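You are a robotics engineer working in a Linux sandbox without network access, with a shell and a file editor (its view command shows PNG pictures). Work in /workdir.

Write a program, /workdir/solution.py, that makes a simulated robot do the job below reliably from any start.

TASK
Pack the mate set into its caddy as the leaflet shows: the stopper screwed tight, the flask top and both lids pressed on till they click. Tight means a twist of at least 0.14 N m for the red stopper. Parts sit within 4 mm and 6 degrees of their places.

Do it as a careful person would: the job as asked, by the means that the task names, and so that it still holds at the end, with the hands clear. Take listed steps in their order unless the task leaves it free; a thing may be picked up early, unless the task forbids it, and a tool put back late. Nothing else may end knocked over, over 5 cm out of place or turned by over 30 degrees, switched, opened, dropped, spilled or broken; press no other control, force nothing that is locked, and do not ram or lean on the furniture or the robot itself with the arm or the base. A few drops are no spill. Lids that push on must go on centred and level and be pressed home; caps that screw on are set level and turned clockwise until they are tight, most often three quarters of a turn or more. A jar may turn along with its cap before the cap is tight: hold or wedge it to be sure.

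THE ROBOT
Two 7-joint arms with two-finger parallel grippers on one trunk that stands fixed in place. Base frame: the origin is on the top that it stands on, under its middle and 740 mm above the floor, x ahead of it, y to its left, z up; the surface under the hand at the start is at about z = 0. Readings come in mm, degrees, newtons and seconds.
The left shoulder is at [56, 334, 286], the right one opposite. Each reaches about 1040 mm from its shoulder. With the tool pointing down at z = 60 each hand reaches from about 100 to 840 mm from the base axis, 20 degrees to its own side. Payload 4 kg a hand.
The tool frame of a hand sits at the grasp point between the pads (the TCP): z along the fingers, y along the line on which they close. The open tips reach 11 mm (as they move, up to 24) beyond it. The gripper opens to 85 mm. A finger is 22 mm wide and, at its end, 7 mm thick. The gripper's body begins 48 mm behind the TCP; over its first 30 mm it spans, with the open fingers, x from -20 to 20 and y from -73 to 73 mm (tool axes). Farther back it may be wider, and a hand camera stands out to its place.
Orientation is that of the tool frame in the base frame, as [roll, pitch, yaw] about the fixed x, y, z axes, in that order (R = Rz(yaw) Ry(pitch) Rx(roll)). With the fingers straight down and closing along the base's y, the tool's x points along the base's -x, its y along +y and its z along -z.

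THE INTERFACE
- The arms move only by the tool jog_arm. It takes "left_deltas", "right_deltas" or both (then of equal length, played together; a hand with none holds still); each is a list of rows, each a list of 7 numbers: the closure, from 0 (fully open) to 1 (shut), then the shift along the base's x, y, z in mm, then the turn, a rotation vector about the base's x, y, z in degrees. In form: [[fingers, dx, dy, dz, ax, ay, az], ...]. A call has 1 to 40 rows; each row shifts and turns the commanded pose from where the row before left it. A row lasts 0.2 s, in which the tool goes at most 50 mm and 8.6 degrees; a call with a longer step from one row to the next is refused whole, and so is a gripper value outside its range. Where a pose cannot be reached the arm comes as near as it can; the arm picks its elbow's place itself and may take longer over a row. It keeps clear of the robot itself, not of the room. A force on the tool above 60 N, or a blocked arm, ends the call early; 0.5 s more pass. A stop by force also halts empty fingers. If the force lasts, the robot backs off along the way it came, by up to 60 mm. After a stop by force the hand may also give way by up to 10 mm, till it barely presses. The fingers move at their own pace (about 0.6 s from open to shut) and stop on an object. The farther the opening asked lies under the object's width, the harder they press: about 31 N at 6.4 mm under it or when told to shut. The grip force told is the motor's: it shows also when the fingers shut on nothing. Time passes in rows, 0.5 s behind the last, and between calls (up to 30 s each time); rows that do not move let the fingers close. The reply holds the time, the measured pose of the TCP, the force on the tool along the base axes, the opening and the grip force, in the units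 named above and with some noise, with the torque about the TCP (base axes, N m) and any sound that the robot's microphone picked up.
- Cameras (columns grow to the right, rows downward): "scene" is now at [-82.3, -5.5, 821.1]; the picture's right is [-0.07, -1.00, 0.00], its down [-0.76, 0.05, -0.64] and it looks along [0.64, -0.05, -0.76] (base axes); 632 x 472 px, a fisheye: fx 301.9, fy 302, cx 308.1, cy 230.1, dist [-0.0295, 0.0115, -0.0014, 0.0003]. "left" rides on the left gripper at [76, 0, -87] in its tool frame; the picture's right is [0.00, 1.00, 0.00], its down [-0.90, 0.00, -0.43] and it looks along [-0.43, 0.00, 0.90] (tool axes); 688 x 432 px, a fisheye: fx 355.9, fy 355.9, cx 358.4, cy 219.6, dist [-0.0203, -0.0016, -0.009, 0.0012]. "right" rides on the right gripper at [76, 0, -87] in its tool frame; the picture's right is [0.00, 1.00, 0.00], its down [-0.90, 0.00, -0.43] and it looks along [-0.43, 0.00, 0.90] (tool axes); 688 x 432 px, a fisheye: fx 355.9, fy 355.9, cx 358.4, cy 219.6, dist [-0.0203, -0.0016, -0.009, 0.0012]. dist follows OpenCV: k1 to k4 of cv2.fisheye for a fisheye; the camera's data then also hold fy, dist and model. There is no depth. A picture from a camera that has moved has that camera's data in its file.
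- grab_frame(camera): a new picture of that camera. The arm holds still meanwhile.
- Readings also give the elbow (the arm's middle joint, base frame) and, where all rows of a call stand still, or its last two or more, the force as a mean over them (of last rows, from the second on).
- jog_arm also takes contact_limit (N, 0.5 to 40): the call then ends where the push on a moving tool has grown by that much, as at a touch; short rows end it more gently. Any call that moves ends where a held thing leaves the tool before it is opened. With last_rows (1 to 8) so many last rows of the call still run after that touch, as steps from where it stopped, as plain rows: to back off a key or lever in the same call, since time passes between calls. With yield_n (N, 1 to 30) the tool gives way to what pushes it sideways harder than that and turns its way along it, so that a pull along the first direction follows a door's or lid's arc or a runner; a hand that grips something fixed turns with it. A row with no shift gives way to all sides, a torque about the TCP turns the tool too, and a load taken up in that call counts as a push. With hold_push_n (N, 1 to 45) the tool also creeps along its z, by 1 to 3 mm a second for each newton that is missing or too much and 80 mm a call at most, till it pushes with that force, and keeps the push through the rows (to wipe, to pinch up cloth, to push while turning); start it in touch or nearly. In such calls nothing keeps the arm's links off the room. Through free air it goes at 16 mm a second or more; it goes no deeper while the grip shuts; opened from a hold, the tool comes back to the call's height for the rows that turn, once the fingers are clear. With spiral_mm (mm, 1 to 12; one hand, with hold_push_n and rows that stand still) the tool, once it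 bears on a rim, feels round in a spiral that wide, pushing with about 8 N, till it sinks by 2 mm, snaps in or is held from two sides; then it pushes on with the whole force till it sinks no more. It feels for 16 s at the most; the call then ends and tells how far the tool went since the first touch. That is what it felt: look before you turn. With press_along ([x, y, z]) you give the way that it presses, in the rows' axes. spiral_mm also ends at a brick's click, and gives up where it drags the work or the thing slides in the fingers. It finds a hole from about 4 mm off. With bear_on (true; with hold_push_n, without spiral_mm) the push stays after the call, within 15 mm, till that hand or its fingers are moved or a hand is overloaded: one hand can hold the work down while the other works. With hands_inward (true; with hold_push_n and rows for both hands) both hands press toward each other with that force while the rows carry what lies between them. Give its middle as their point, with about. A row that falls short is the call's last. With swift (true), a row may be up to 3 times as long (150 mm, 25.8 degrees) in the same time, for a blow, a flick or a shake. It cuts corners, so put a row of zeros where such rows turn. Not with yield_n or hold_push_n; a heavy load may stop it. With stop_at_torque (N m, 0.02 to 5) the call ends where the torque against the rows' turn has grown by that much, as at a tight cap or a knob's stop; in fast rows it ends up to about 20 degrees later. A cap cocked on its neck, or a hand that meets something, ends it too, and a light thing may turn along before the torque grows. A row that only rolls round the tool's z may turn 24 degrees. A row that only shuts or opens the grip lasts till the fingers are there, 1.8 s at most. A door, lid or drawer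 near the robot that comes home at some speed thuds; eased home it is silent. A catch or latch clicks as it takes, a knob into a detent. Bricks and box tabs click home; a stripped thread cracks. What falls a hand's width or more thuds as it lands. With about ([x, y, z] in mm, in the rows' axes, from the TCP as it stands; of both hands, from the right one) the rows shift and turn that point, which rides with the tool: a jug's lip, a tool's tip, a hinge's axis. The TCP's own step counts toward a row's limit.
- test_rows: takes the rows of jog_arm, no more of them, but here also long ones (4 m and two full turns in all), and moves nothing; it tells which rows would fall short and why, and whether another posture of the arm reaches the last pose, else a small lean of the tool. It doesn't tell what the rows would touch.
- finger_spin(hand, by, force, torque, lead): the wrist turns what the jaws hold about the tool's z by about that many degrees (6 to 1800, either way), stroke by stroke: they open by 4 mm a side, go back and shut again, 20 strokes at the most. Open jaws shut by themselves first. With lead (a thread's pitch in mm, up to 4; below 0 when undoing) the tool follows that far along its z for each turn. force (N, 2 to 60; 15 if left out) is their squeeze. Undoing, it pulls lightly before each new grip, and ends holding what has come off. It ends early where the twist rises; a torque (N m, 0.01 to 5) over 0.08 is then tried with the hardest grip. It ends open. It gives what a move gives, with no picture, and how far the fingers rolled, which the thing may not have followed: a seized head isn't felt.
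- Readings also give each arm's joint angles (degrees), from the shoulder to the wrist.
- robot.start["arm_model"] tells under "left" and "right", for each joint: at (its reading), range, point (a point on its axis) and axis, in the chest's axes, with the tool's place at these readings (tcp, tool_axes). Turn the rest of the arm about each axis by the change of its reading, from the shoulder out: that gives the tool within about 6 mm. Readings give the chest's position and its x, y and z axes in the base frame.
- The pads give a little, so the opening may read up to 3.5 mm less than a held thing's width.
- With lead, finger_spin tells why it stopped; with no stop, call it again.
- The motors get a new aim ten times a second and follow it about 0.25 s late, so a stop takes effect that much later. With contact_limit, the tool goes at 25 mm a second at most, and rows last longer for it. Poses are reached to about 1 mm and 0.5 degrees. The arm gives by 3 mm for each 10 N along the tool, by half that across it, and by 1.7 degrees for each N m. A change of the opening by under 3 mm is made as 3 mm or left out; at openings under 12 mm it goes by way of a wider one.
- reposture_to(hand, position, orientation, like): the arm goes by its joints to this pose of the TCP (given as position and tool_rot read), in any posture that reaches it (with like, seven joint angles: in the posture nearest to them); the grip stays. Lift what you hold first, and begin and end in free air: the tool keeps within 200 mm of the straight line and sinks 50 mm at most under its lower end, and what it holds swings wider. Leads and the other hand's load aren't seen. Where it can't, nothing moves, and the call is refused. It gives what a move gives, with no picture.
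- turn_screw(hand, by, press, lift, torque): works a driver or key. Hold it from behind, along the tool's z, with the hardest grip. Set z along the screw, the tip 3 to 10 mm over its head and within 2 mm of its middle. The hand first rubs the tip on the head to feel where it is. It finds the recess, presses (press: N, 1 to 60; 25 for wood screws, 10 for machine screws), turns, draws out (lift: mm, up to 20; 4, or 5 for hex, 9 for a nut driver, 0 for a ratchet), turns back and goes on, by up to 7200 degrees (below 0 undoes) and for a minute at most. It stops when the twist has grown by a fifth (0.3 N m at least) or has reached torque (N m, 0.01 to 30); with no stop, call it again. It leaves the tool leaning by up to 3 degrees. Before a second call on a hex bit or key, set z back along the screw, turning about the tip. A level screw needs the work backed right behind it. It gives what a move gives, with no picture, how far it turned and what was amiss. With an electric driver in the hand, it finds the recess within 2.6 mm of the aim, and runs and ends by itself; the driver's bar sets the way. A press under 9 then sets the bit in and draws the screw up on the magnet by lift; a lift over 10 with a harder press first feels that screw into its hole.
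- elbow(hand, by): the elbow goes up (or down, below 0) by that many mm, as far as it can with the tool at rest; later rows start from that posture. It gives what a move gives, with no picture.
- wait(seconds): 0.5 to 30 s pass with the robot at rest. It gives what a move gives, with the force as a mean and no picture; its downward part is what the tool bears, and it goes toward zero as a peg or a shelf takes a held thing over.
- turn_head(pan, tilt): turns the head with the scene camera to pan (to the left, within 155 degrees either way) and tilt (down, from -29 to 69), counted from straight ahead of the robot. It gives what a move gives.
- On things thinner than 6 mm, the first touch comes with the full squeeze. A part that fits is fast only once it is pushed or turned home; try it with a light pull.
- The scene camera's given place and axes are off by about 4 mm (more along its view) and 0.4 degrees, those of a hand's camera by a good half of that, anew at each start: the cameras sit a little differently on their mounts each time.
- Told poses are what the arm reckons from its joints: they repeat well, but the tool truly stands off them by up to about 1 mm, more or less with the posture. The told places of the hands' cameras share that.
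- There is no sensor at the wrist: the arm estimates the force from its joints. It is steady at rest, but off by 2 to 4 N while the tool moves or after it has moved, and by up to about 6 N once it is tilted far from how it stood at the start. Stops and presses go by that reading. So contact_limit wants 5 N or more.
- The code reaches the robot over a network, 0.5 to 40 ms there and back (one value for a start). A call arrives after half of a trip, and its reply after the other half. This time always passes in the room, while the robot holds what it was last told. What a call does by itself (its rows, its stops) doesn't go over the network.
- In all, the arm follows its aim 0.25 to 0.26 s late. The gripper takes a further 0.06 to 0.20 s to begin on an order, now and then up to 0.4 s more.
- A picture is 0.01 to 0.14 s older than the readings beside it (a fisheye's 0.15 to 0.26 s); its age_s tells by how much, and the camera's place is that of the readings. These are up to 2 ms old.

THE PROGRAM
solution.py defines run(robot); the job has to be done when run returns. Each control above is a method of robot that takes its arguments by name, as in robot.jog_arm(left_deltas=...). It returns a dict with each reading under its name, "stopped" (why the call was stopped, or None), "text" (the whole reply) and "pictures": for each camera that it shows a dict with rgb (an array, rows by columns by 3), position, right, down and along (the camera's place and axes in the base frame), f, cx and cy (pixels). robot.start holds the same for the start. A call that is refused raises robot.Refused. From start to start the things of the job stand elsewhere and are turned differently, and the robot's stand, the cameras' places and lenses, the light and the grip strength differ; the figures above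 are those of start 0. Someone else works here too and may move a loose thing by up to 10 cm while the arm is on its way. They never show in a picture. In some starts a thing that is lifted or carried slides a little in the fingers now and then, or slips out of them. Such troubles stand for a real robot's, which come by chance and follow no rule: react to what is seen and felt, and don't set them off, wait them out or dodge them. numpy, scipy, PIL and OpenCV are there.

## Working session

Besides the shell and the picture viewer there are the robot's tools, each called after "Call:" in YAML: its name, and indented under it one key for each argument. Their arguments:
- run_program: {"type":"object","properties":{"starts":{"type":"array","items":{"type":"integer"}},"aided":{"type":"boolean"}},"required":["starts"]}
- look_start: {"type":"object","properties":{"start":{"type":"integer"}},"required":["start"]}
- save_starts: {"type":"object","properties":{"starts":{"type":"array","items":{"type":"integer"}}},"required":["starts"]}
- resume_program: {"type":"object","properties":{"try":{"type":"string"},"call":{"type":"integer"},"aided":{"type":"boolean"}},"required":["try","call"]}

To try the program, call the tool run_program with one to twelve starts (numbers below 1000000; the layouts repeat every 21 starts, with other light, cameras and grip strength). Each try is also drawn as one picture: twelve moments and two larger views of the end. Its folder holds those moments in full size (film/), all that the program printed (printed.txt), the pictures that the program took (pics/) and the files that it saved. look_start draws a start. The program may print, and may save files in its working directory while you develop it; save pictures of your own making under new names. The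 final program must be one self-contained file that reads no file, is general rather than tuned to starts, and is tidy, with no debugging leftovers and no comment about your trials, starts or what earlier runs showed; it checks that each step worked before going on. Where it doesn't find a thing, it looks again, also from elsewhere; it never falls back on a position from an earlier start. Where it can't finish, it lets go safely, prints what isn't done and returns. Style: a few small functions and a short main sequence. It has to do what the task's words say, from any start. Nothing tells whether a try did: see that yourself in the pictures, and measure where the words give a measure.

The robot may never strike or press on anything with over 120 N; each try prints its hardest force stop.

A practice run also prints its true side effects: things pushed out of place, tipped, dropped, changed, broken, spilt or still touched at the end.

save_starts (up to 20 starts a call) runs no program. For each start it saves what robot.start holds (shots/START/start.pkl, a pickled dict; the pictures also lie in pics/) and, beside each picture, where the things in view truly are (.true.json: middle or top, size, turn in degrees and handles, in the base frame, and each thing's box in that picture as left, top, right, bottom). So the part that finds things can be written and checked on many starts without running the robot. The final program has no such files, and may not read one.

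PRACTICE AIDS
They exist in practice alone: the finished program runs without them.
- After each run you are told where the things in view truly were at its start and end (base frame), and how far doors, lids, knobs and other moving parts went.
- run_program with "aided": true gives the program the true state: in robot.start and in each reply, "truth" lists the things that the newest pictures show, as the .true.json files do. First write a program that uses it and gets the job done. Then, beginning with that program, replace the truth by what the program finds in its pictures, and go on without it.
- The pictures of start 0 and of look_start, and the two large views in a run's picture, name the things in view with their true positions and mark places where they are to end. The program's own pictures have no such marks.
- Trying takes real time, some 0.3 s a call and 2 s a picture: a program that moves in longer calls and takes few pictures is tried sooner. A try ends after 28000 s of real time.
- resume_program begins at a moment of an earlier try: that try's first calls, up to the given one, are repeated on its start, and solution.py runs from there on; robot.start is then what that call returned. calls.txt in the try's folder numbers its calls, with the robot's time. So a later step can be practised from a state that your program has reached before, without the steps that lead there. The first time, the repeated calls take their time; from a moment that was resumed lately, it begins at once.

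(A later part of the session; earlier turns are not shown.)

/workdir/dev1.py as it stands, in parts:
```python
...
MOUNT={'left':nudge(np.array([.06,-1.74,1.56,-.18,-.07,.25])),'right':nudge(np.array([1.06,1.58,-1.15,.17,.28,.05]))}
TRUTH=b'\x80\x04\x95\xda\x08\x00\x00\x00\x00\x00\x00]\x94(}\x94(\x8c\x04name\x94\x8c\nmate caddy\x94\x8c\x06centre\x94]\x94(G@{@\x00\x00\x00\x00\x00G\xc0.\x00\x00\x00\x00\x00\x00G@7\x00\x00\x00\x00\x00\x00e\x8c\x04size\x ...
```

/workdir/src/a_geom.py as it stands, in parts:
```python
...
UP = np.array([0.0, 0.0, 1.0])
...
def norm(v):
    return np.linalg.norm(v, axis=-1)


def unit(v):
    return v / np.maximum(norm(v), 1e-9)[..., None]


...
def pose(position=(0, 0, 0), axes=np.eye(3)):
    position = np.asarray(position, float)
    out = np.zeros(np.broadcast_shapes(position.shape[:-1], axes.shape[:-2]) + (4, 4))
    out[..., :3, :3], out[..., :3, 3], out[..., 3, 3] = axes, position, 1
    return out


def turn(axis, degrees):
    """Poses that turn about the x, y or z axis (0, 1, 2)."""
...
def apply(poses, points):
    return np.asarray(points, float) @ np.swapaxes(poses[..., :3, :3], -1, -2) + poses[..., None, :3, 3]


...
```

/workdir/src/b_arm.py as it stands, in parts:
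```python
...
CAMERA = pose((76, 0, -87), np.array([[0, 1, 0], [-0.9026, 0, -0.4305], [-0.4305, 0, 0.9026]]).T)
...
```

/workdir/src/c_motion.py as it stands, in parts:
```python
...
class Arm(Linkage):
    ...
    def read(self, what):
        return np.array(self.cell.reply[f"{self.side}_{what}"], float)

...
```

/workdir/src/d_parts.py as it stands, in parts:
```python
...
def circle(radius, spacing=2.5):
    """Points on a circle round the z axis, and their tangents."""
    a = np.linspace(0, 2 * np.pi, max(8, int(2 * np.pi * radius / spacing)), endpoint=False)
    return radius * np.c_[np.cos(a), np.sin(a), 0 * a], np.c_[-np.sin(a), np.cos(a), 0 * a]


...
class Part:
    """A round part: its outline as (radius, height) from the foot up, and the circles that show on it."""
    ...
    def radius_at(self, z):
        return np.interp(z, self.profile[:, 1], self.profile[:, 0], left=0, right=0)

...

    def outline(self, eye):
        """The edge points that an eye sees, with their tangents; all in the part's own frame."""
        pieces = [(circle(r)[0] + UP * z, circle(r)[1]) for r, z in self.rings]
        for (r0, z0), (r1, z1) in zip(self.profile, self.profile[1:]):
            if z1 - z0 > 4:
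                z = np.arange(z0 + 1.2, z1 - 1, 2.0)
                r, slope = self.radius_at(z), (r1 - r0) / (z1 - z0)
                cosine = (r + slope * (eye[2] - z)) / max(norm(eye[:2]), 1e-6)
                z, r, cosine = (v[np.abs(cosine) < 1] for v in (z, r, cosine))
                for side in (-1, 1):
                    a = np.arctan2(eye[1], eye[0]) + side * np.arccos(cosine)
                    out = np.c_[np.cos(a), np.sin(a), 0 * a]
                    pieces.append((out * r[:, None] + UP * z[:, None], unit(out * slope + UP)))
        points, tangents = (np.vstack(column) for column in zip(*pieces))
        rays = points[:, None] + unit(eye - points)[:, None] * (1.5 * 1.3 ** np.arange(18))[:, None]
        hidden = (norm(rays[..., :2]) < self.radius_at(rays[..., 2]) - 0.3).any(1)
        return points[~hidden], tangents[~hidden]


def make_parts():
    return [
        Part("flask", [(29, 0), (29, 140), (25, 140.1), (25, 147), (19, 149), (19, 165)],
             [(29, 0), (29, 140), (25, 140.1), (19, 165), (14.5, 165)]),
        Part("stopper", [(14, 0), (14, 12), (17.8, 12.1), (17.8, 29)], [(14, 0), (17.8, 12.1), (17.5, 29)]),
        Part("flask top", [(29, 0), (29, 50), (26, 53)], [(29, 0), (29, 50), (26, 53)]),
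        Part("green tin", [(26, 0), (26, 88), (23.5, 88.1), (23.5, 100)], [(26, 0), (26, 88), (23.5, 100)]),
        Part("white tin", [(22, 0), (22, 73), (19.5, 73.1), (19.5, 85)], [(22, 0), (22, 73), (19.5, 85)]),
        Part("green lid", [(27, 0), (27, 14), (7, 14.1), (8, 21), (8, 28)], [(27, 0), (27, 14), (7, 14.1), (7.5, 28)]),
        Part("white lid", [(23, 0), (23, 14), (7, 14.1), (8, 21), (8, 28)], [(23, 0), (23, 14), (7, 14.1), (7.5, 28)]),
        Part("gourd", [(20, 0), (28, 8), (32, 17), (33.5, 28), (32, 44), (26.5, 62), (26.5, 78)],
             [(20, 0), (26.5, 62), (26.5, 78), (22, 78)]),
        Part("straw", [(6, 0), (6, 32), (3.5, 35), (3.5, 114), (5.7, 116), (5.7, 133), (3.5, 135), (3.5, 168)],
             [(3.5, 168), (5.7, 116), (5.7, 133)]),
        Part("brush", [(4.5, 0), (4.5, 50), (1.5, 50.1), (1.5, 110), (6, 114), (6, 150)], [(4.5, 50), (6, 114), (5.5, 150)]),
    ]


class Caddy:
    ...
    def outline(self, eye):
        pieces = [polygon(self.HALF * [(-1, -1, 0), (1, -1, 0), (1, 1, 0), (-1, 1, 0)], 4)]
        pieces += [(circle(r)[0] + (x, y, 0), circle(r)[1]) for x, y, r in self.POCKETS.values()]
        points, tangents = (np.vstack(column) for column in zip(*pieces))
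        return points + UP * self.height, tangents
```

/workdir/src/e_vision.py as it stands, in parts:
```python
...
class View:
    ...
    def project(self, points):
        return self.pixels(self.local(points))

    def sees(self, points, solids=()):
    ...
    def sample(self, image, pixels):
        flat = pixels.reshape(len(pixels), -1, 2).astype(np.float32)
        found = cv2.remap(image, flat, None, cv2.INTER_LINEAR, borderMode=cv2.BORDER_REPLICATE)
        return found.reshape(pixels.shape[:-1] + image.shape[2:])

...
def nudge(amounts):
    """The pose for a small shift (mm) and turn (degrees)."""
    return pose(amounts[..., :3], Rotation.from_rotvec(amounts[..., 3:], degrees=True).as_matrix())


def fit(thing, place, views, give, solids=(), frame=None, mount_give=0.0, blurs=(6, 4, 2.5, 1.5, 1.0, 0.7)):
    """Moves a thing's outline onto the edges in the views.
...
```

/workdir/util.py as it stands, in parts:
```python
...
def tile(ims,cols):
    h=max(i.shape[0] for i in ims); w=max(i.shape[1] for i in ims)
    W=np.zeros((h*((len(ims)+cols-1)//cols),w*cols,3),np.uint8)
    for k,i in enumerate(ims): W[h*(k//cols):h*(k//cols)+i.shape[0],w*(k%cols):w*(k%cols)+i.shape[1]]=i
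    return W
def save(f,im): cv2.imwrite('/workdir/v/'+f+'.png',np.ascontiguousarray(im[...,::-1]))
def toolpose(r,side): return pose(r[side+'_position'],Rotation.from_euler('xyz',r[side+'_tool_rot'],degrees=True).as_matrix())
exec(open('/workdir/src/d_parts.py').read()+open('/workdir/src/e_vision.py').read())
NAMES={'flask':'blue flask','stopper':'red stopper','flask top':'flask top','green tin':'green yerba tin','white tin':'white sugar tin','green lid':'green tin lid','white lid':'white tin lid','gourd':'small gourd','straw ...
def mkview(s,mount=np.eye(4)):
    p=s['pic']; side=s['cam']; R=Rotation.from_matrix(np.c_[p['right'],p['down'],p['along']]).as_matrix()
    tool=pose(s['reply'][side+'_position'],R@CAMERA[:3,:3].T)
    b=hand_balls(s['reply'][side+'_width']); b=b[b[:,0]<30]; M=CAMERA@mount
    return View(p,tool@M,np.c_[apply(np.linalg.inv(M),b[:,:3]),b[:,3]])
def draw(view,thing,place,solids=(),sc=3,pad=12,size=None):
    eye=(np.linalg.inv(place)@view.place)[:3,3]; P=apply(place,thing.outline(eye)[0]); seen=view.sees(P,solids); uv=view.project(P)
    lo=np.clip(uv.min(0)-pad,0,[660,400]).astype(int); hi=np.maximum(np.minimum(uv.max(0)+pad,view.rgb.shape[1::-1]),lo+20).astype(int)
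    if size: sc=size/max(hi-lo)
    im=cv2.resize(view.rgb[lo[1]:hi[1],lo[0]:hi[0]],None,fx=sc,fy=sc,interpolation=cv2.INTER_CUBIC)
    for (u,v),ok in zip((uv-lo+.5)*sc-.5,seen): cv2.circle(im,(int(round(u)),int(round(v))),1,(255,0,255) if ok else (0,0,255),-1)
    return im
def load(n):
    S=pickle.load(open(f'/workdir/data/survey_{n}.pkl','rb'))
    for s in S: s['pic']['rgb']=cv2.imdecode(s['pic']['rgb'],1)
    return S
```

View /workdir/v/a.png

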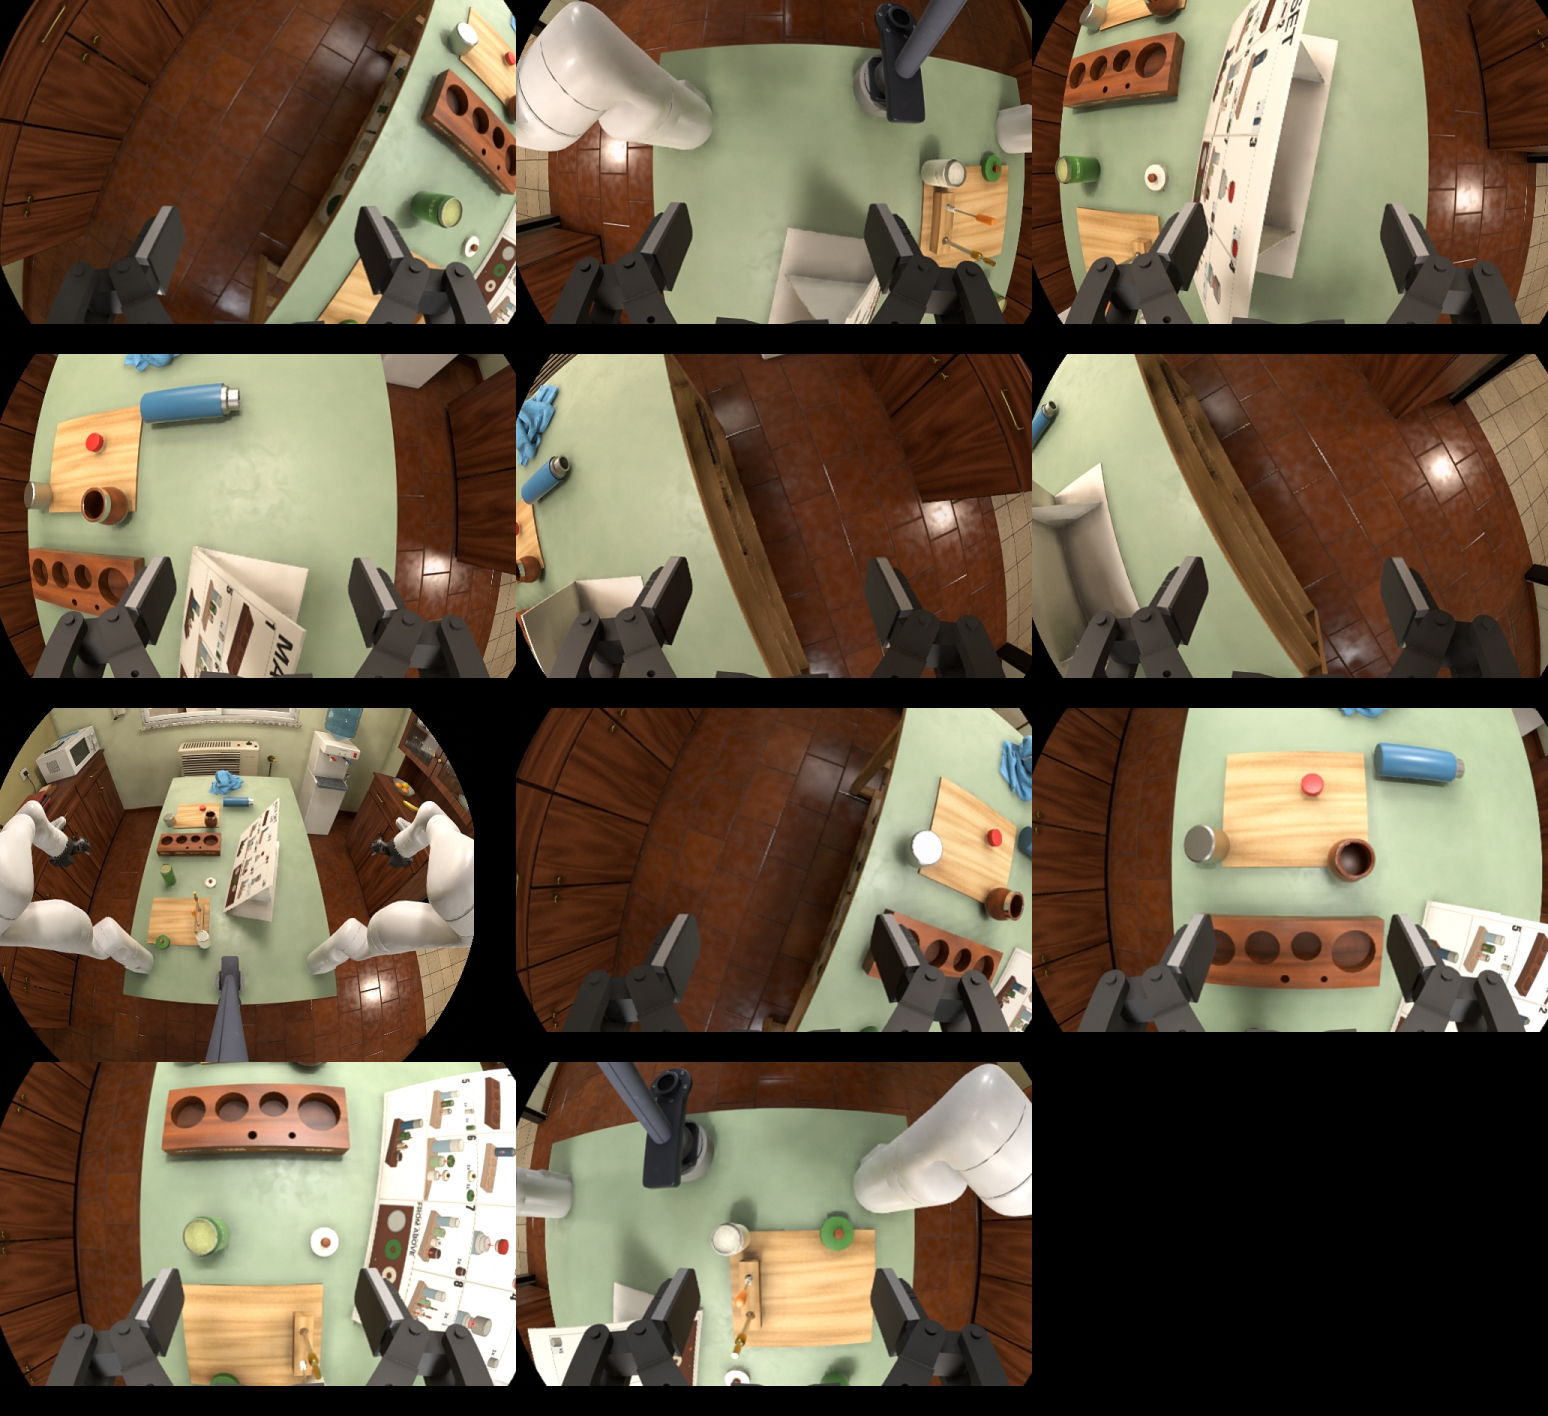

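View /workdir/v/b.png

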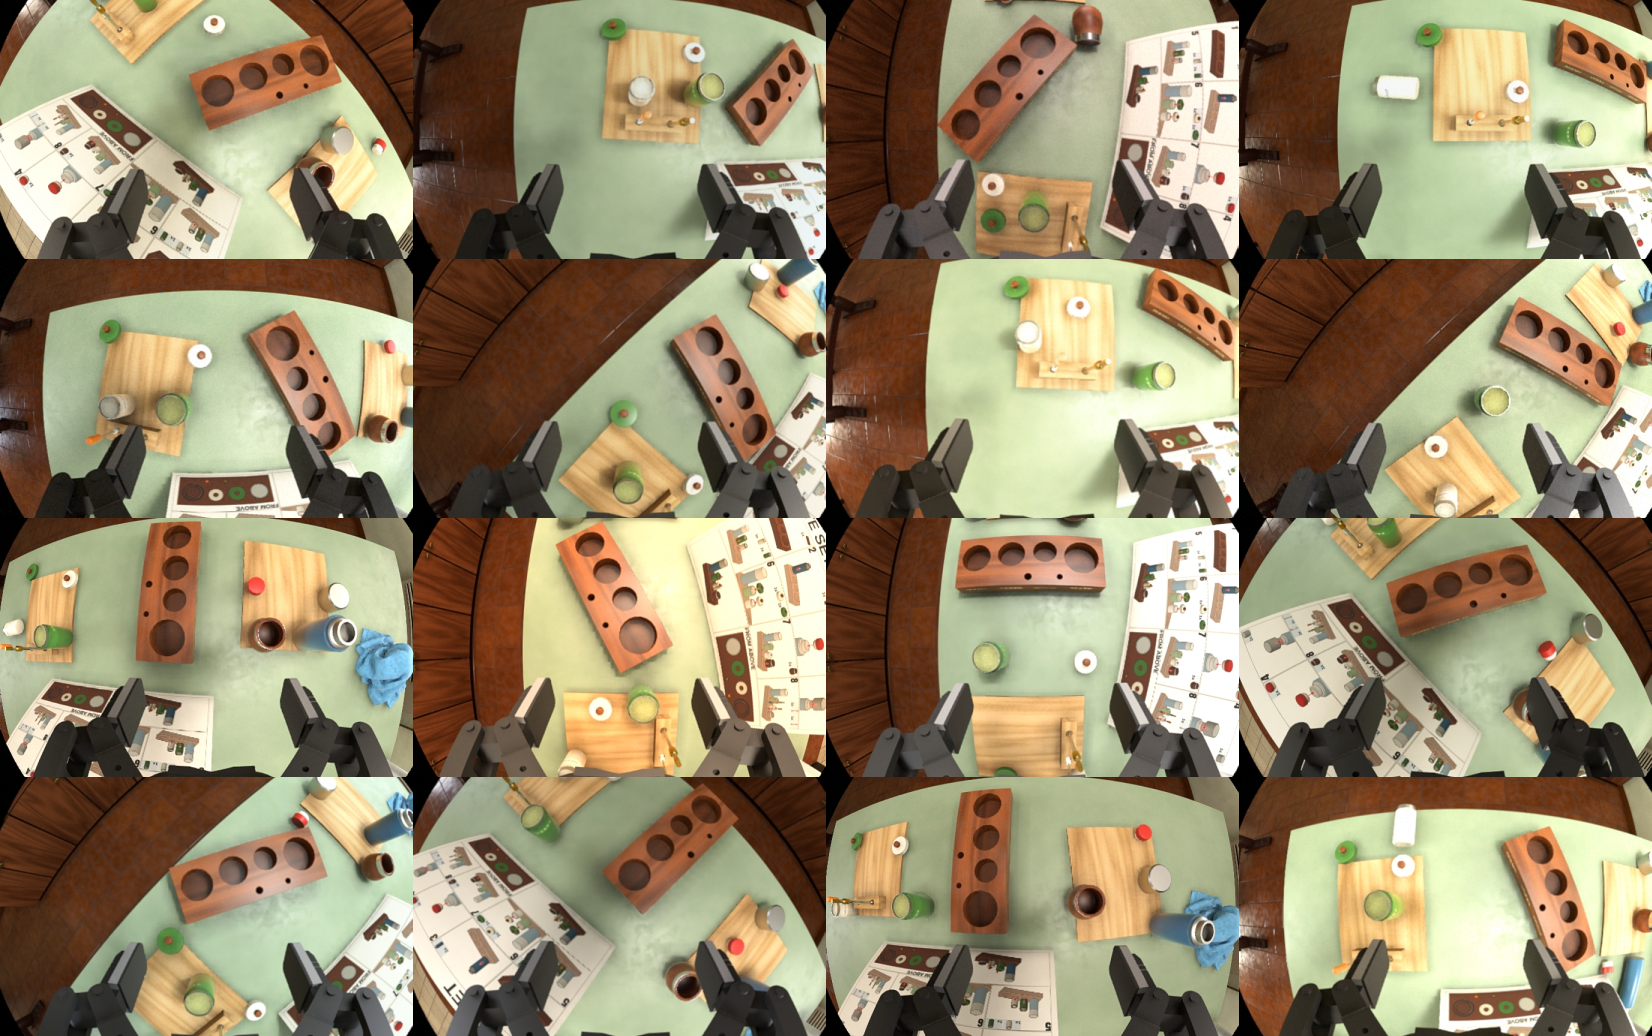

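```bash
cd /workdir && cat > t_col.py <<'EOF'
from util import *
parts={p.name:p for p in make_parts()}
KEY={'flask':[30,60,90],'stopper':[22],'flask top':[45],'green tin':[25,45],'white tin':[30,50],'green lid':[5],'white lid':[5],'gourd':[25],'straw':[122,128,155],'brush':[125,135,145]}
D={}
for n in range(16):
    S=load(n); T=S[-1]['truth']
    for s in S:
        if s['cam']=='scene': continue
        v=mkview(s); rgb=cv2.GaussianBlur(v.rgb,(0,0),.8).astype(np.float32)
        def add(name,P):
            P=P[v.sees(P)&(norm(P-v.place[:3,3])<620)]
            if len(P): D.setdefault(name,[]).extend((n,*c) for c in v.sample(rgb,v.project(P)[:,None])[:,0])
        for name,zs in KEY.items():
            t=T[NAMES[name]]; p=parts[name]; c=np.array(t['centre'])
            if t['tilt']>25: P=c[None]
            else: P=c+np.array([UP*(z-p.height/2) for z in zs])
            if 'lid' in name: P=c+circle(17,20)[0]
            add(name,P)
        t=T['mate caddy']; C=pose([*t['centre'][:2],46])@turn(2,t['yaw'])
        add('caddy',apply(C,[(-100,-40,0),(28,-30,0),(110,-44,0),(-68,40,0),(60,45,0)]))
        add('table',apply(C,[(x,y,-46) for x in(-100,0,100) for y in (-120,120)]))
        for b in('tin board','flask board'):
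            if b in T: t=T[b]; add('wood',apply(pose([*t['centre'][:2],8])@turn(2,t['yaw']),[(x,y,0) for x in(-50,50) for y in(-60,60)]))
pickle.dump(D,open('data/col.pkl','wb'))
ims=[]
for name,d in D.items():
    d=np.array(d); hsv=cv2.cvtColor((d[None,:,1:]/255).astype(np.float32),cv2.COLOR_RGB2HSV)[0]; h=(hsv[:,0]+60)%360-60
    print(name.ljust(10),len(d),'H',np.percentile(h,[10,25,50,75,90]),'S',100*np.percentile(hsv[:,1],[10,25,50,75,90]),'V',100*np.percentile(hsv[:,2],[10,50,90]))
    im=np.full((300,300,3),90,np.uint8)
    for c,a,sat in zip(d[:,1:],np.radians(h),hsv[:,1]): cv2.circle(im,(int(150+145*sat*np.cos(a)),int(150-145*sat*np.sin(a))),2,c.tolist(),-1)
    for r in(.25,.5,.75,1): cv2.circle(im,(150,150),int(145*r),(0,0,0))
    cv2.putText(im,name,(3,14),0,.5,(255,255,0)); ims.append(im)
save('a',tile(ims,5))
EOF
python3 t_col.py
```

```text
green tin  97 H [54.3 61.9 83.  94.8 98.6] S [35.1 39.4 53.1 56.8 58.8] V [35.  49.  73.1]
straw      92 H [36.6 38.2 40.4 42.1 43.3] S [54.6 61.4 72.6 82.3 85.8] V [43.5 56.2 77.2]
brush      99 H [26.3 27.1 28.1 30.3 34. ] S [56.7 68.9 77.8 83.6 86.9] V [72.6 90.6 99.5]
caddy      291 H [19.6 20.4 21.2 22.1 23.4] S [45.8 54.8 64.6 68.4 71.2] V [54.6 71.2 89.5]
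table      353 H [57.4 71.5 79.2 84.3 89.1] S [16.9 18.7 21.2 23.3 26.9] V [57.9 74.4 92.3]
wood       395 H [32.2 33.9 35.9 40.4 52.2] S [28.2 38.2 44.7 49.1 52.4] V [ 64.2  89.7 100. ]
flask      117 H [ 51.8 173.8 196.1 201.4 205.4] S [ 9.8 14.8 27.4 36.9 44.3] V [31.5 42.5 66.5]
stopper    55 H [3.6 4.3 5.  5.8 9.2] S [46.7 56.1 64.5 76.4 80.7] V [85.3 97.6 99.9]
gourd      44 H [16.9 19.8 22.8 28.5 36.8] S [20.3 25.4 41.9 64.5 70.6] V [39.3 54.3 81.7]
flask top  52 H [  2.7  38.   44.9  59.7 173. ] S [ 0.2  2.1 10.5 19.8 26. ] V [ 44.4  81.7 100. ]
white lid  432 H [ 28.2  40.   49.2  60.  106.4] S [ 0.3  2.  10.1 16.1 25.1] V [ 77.7  98.4 100. ]
white tin  64 H [37.  40.6 45.7 60.  80. ] S [ 0.9  6.3 13.5 20.1 28. ] V [ 60.5  94.  100. ]
green lid  389 H [ 80.   95.5  98.7 100.9 102.5] S [33.3 46.2 52.8 55.5 56.8] V [43.4 55.7 73.4]
```

View /workdir/v/a.png

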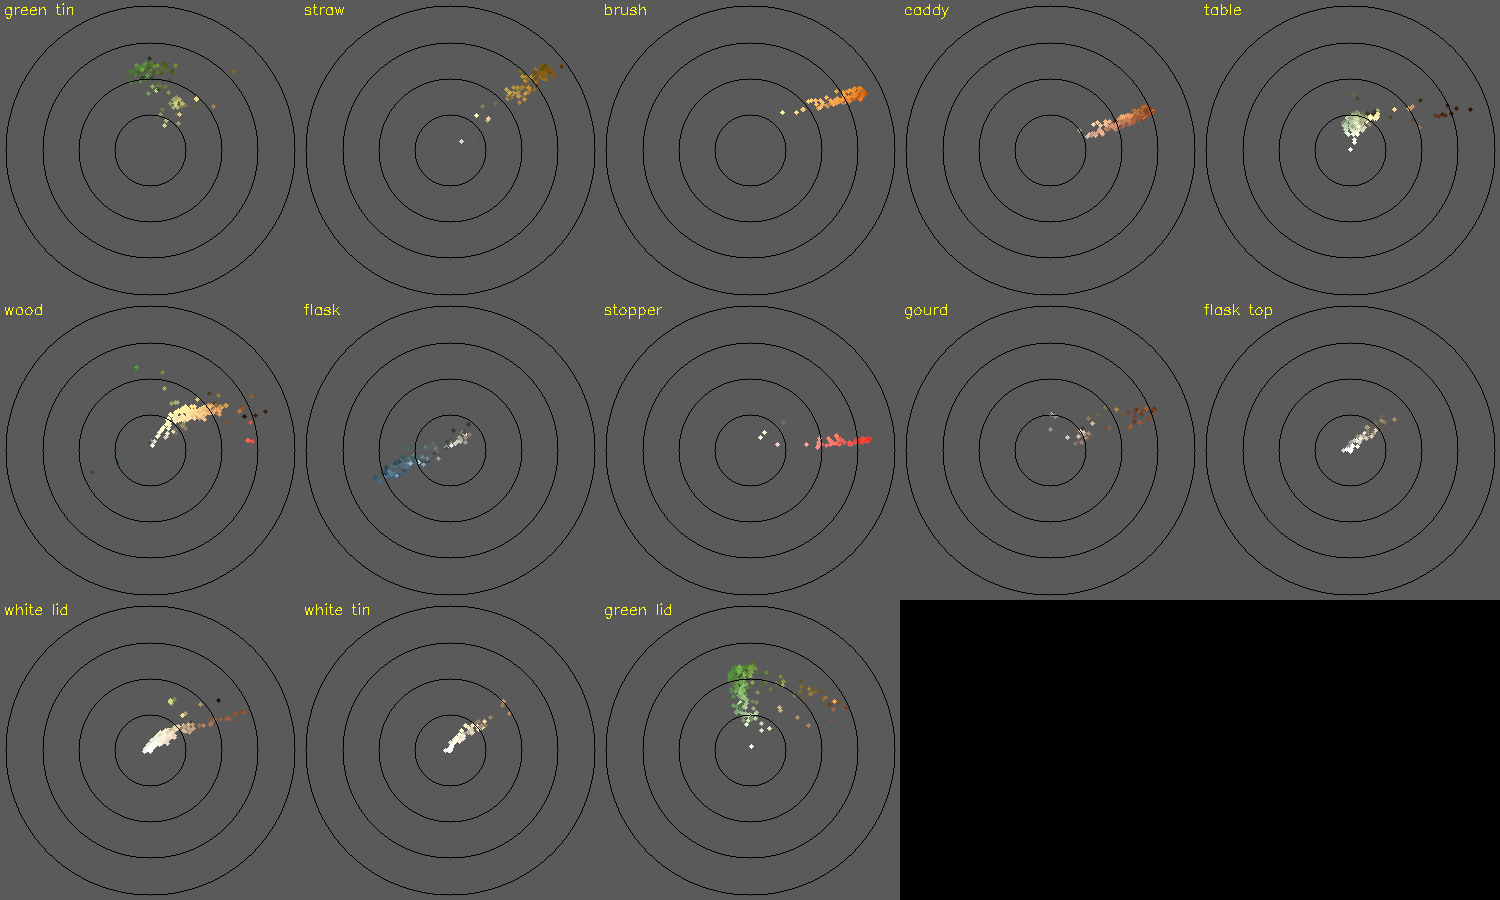

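```bash
cd /workdir && cat > t_prof.py <<'EOF'
from util import *
import sys
parts={p.name:p for p in make_parts()}
MOUNT={'left':nudge(np.array([.06,-1.74,1.56,-.18,-.07,.25])),'right':nudge(np.array([1.06,1.58,-1.15,.17,.28,.05]))}
G=pickle.load(open('data/geo4.pkl','rb'))
ims=[]
for name in sys.argv[1:]:
    p=parts[name]; S=[s for s in G if s['tag'].startswith(NAMES[name]) and s['tag'][len(NAMES[name]):len(NAMES[name])+4]!=' lid']
    V=[mkview(s,MOUNT[s['cam']]) for s in S]; t=S[-1]['truth'][NAMES[name]]
    P=pose(np.array(t['centre'])-UP*p.height/2); P[2,3]=8 if t['tilt']==0 else P[2,3]
    P,_,sc=fit(p,P,V,(3,3,.01,.01,.01,.01) if t['tilt']==0 else (3,3,3,15,15,1)); print(name,P[:3,3],sc,len(V))
    for v,s in zip(V,S):
        e=(np.linalg.inv(P)@v.place)[:3,3]; el=np.degrees(np.arctan2(e[2]-p.height/2,norm(e[:2])))
        if el>62: continue
        im=draw(v,p,P,size=500,pad=10); ims.append(im)
save('a',tile(ims,3))
EOF
python3 -c "
import pickle
G=pickle.load(open('data/geo4.pkl','rb')); print([s['tag'] for s in G])"; python3 t_prof.py gourd stopper 'white tin' 'white lid'
```

```text
['green yerba tin', 'green yerba tin', 'green yerba tin', 'white sugar tin', 'white sugar tin', 'white sugar tin', 'green tin lid', 'green tin lid', 'green tin lid', 'white tin lid', 'white tin lid', 'white tin lid', 'metal straw', 'metal straw', 'metal straw', 'straw brush', 'straw brush', 'straw brush', 'mate caddy', 'mate caddy', 'mate caddy', 'blue flask', 'blue flask', 'blue flask', 'flask top', 'flask top', 'flask top', 'red stopper', 'red stopper', 'red stopper', 'small gourd', 'small gourd', 'small gourd', 'mate caddy', 'mate caddy', 'mate caddy', 'hand85', 'self85', 'handb85', 'hand40', 'self40', 'handb40', 'hand0', 'self0', 'handb0']
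gourd [ 338.6 -222.5    8. ] 0.6546096291508606 3
stopper [ 542.7 -280.3    8. ] 0.6527853077532988 3
white tin [401.5 356.1   8. ] 0.602047034531037 3
white lid [499.1 202.    5.5] 0.7978196249514857 3
```

View /workdir/v/a.png

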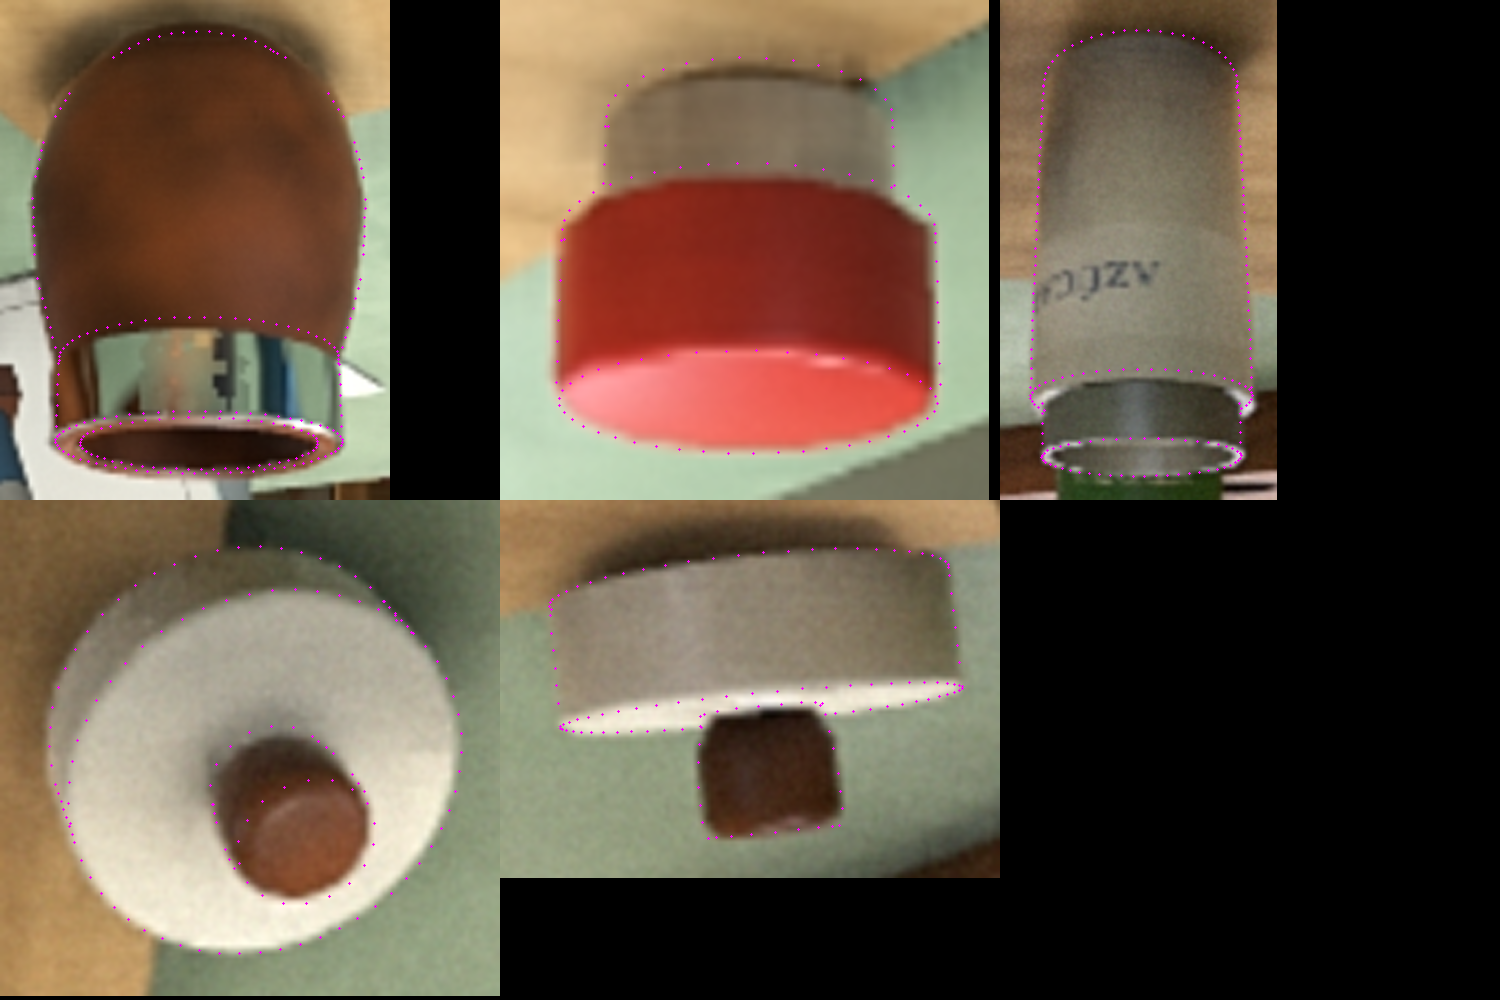

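```bash
cd /workdir && python3 - <<'EOF'
s=open('src/d_parts.py').read()
a=s.index('    def outline(self, eye):\n        """The edge'); b=s.index('def make_parts')
s=s[:a]+'''    def outline(self, eye):
        """The edge points that an eye sees, with their tangents; all in the part's own frame."""
        pieces = [(circle(r)[0] + UP * z, circle(r)[1]) for r, z in self.rings]
        radii, heights = self.profile.T
        slopes = np.diff(radii) / np.diff(heights)
        grazed = np.arccos(np.clip((radii[:-1] + slopes * (eye[2] - heights[:-1])) / max(norm(eye[:2]), 1e-6), -1, 1))
        for k, a in enumerate(grazed):
            corner = np.array([*self.profile[k], a])
            spans = [(corner, np.array([*self.profile[k + 1], a]))] if 0 < a < np.pi and abs(slopes[k]) < 2 else []
            if k and tuple(self.profile[k]) not in self.rings and abs(slopes[k - 1:k + 1]).max() < 2:
                spans.append((corner, np.array([*self.profile[k], grazed[k - 1]])))
            for start, end in spans:
                count = int(round(norm((end - start) * (1, 1, radii[k])) / 2.2))
                r, z, off = (start + (end - start) * (np.arange(count)[:, None] + [[[0.5]], [[0.51]]]) / max(count, 1)).T
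                for a in np.arctan2(eye[1], eye[0]) + np.array([off, -off]):
                    points = np.stack([r * np.cos(a), r * np.sin(a), z], -1)
                    pieces.append((points[:, 0], unit(points[:, 1] - points[:, 0])))
        points, tangents = (np.vstack(column) for column in zip(*pieces))
        rays = points[:, None] + unit(eye - points)[:, None] * (1.5 * 1.3 ** np.arange(18))[:, None]
        hidden = (norm(rays[..., :2]) < self.radius_at(rays[..., 2]) - 0.3).any(1)
        return points[~hidden], tangents[~hidden]


'''+s[b:]
open('src/d_parts.py','w').write(s)
EOF
cat > t_opt.py <<'EOF'
from util import *
import sys
MOUNT={'left':nudge(np.array([.06,-1.74,1.56,-.18,-.07,.25])),'right':nudge(np.array([1.06,1.58,-1.15,.17,.28,.05]))}
G=pickle.load(open('data/geo4.pkl','rb'))+pickle.load(open('data/e8.pkl','rb'))+pickle.load(open('data/e15.pkl','rb'))+pickle.load(open('data/e16.pkl','rb'))+pickle.load(open('data/e16b.pkl','rb'))
def lid(R): return (lambda a:([(R,0),(R,a[0]),(a[1],a[0]+.1),(8,a[2]),(8,a[3]),(a[4],28)],[(R,0),(R,a[0]),(a[4],28)]),[14,6,16.5,26,6.5])
def tin(R,H): return (lambda a:([(a[4],0),(R,a[3]),(R,a[0]),(a[1],a[0]+.1),(a[1],H)],[(a[4],0),(R,a[0]),(a[2],H)]),[H-12,R-2.5,R-3,2,R-1])
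M={'stopper':(lambda a:([(a[0],0),(a[1],a[2]),(a[1],a[3]),(17.7,a[3]+.1),(17.7,a[4])],[(a[0],0),(17.7,a[3]+.1),(17.7,a[4])]),[13,14,2,13,29]),
 'gourd':(lambda a:([(a[0],0),(a[1],8),(a[2],17),(a[3],28),(a[4],40),(a[5],52),(a[6],a[7]),(26.5,78)],[(a[0],0),(a[6],a[7]),(26.5,78),(a[8],78)]),[20,28,32,33.5,32.5,30,26.5,64,22]),
 'white lid':lid(23),'green lid':lid(27),'white tin':tin(22,85),'green tin':tin(26,100),
 'flask top':(lambda a:([(29,0),(29,a[0]),(a[1],a[2])],[(29,0),(29,a[0]),(a[1],a[2])]),[50,26,53]),
 'flask':(lambda a:([(a[6],0),(29,a[7]),(29,a[0]),(a[1],a[0]+.1),(a[1],a[2]),(a[3],a[4]),(a[3],165)],[(a[6],0),(29,a[0]),(a[1],a[2]),(a[3],165),(a[5],165)]),[140,25,147,19,149,14.5,27,3]),
 'straw':(lambda a:([(a[0],0),(6,a[1]),(6,a[2]),(a[3],a[2]+3),(a[3],a[4]),(a[5],a[4]+2),(a[5],a[6]),(a[3],a[6]+2),(a[3],a[7]),(a[8],a[7]+.1),(a[8],168)],[(a[8],168),(a[5],a[4]+2),(a[5],a[6])]),[4,3,32,3.5,114,5.8,133,146,3.8]),
 'brush':(lambda a:([(a[0],0),(a[0],a[1]),(1.5,a[1]+.1),(1.5,a[2]),(a[3],a[4]),(a[3],a[5]),(a[6],150)],[(a[0],a[1]),(a[6],150)]),[4.5,50,110,6,114,148,4.5])}
ims=[]
for name in sys.argv[1:]:
    f,a=M[name]; a=np.array(a,float); p=Part(name,*f(a))
    S=[s for s in G if s['tag'] in (NAMES[name],name)]; V=[mkview(s,MOUNT[s['cam']]) for s in S]; t=S[0]['truth'][NAMES[name]]
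    P=pose(np.array(t['centre'])-UP*p.height/2); flat=t['tilt']==0
    if flat: P[2,3]=8
    give=(3,3,.3,.01,.01,.01) if flat else (3,3,3,15,15,1)
    P,_,best=fit(p,P,V,give); sets=[(V,P,(1,1,.01,.01,.01,.01) if flat else (1,1,1,2,2,1))]
    for s in G:
        if s['tag'] in('held '+name,'hover '+name) and 'grip' in s:
            v=mkview(s,MOUNT[s['cam']]); Q=v.place@np.linalg.inv(CAMERA@MOUNT[s['cam']])@s['grip']; sets.append(([v],fit(p,Q,[v],(2,2,.5,2,2,2))[0],(1,1,.3,1,1,1)))
    def score(a):
        q=Part(name,*f(a)); return sum(fit(q,P,V,g,blurs=(1,.6))[2]*len(V) for V,P,g in sets)/sum(len(x[0]) for x in sets)
    best=score(a); s0=best
    for step in (1,.5,.5,.25):
        for i in range(len(a)):
            for d in (step,-step):
                while True:
                    b=a.copy(); b[i]+=d; sc=score(b)
                    if sc>best+1e-3: a,best=b,sc
                    else: break
    print(name,len(V),len(sets),a.round(2).tolist(),round(s0,3),round(best,3),flush=True)
    q=Part(name,*f(a))
    for V,P,g in sets[:2]:
        P=fit(q,P,V,g)[0]
        for v in V[:3]: ims.append(draw(v,q,P,size=330,pad=8))
save('p'+sys.argv[1][0],tile(ims,4))
EOF
(python3 t_opt.py stopper gourd 'white lid' 'white tin' 'flask top' & python3 t_opt.py flask straw brush 'green lid' 'green tin'; wait)
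```

```text
stopper 5 4 [12.0, 14.0, 2.0, 13.5, 29.0] 0.696 0.729
flask 7 4 [140.0, 25.0, 146.75, 19.0, 149.0, 14.75, 27.0, 2.0] 0.78 0.812
gourd 5 4 [20.0, 28.5, 32.0, 33.25, 31.75, 30.0, 27.0, 64.25, 21.75] 0.642 0.714
white lid 7 4 [13.75, 9.0, 16.5, 26.0, 6.5] 0.73 0.773
straw 5 4 [6.5, 4.0, 32.5, 3.5, 112.0, 5.55, 133.25, 147.0, 3.55] 0.649 0.704
white tin 5 4 [74.0, 19.5, 19.0, 2.5, 21.0] 0.645 0.712
flask top 5 4 [49.75, 26.0, 53.25] 0.824 0.829
brush 5 4 [4.5, 49.5, 108.0, 5.75, 114.0, 147.5, 4.5] 0.752 0.782
green lid 7 4 [13.75, 8.75, 17.0, 25.75, 7.0] 0.67 0.711
green tin 5 4 [89.5, 23.5, 23.75, 2.75, 25.25] 0.636 0.755
```

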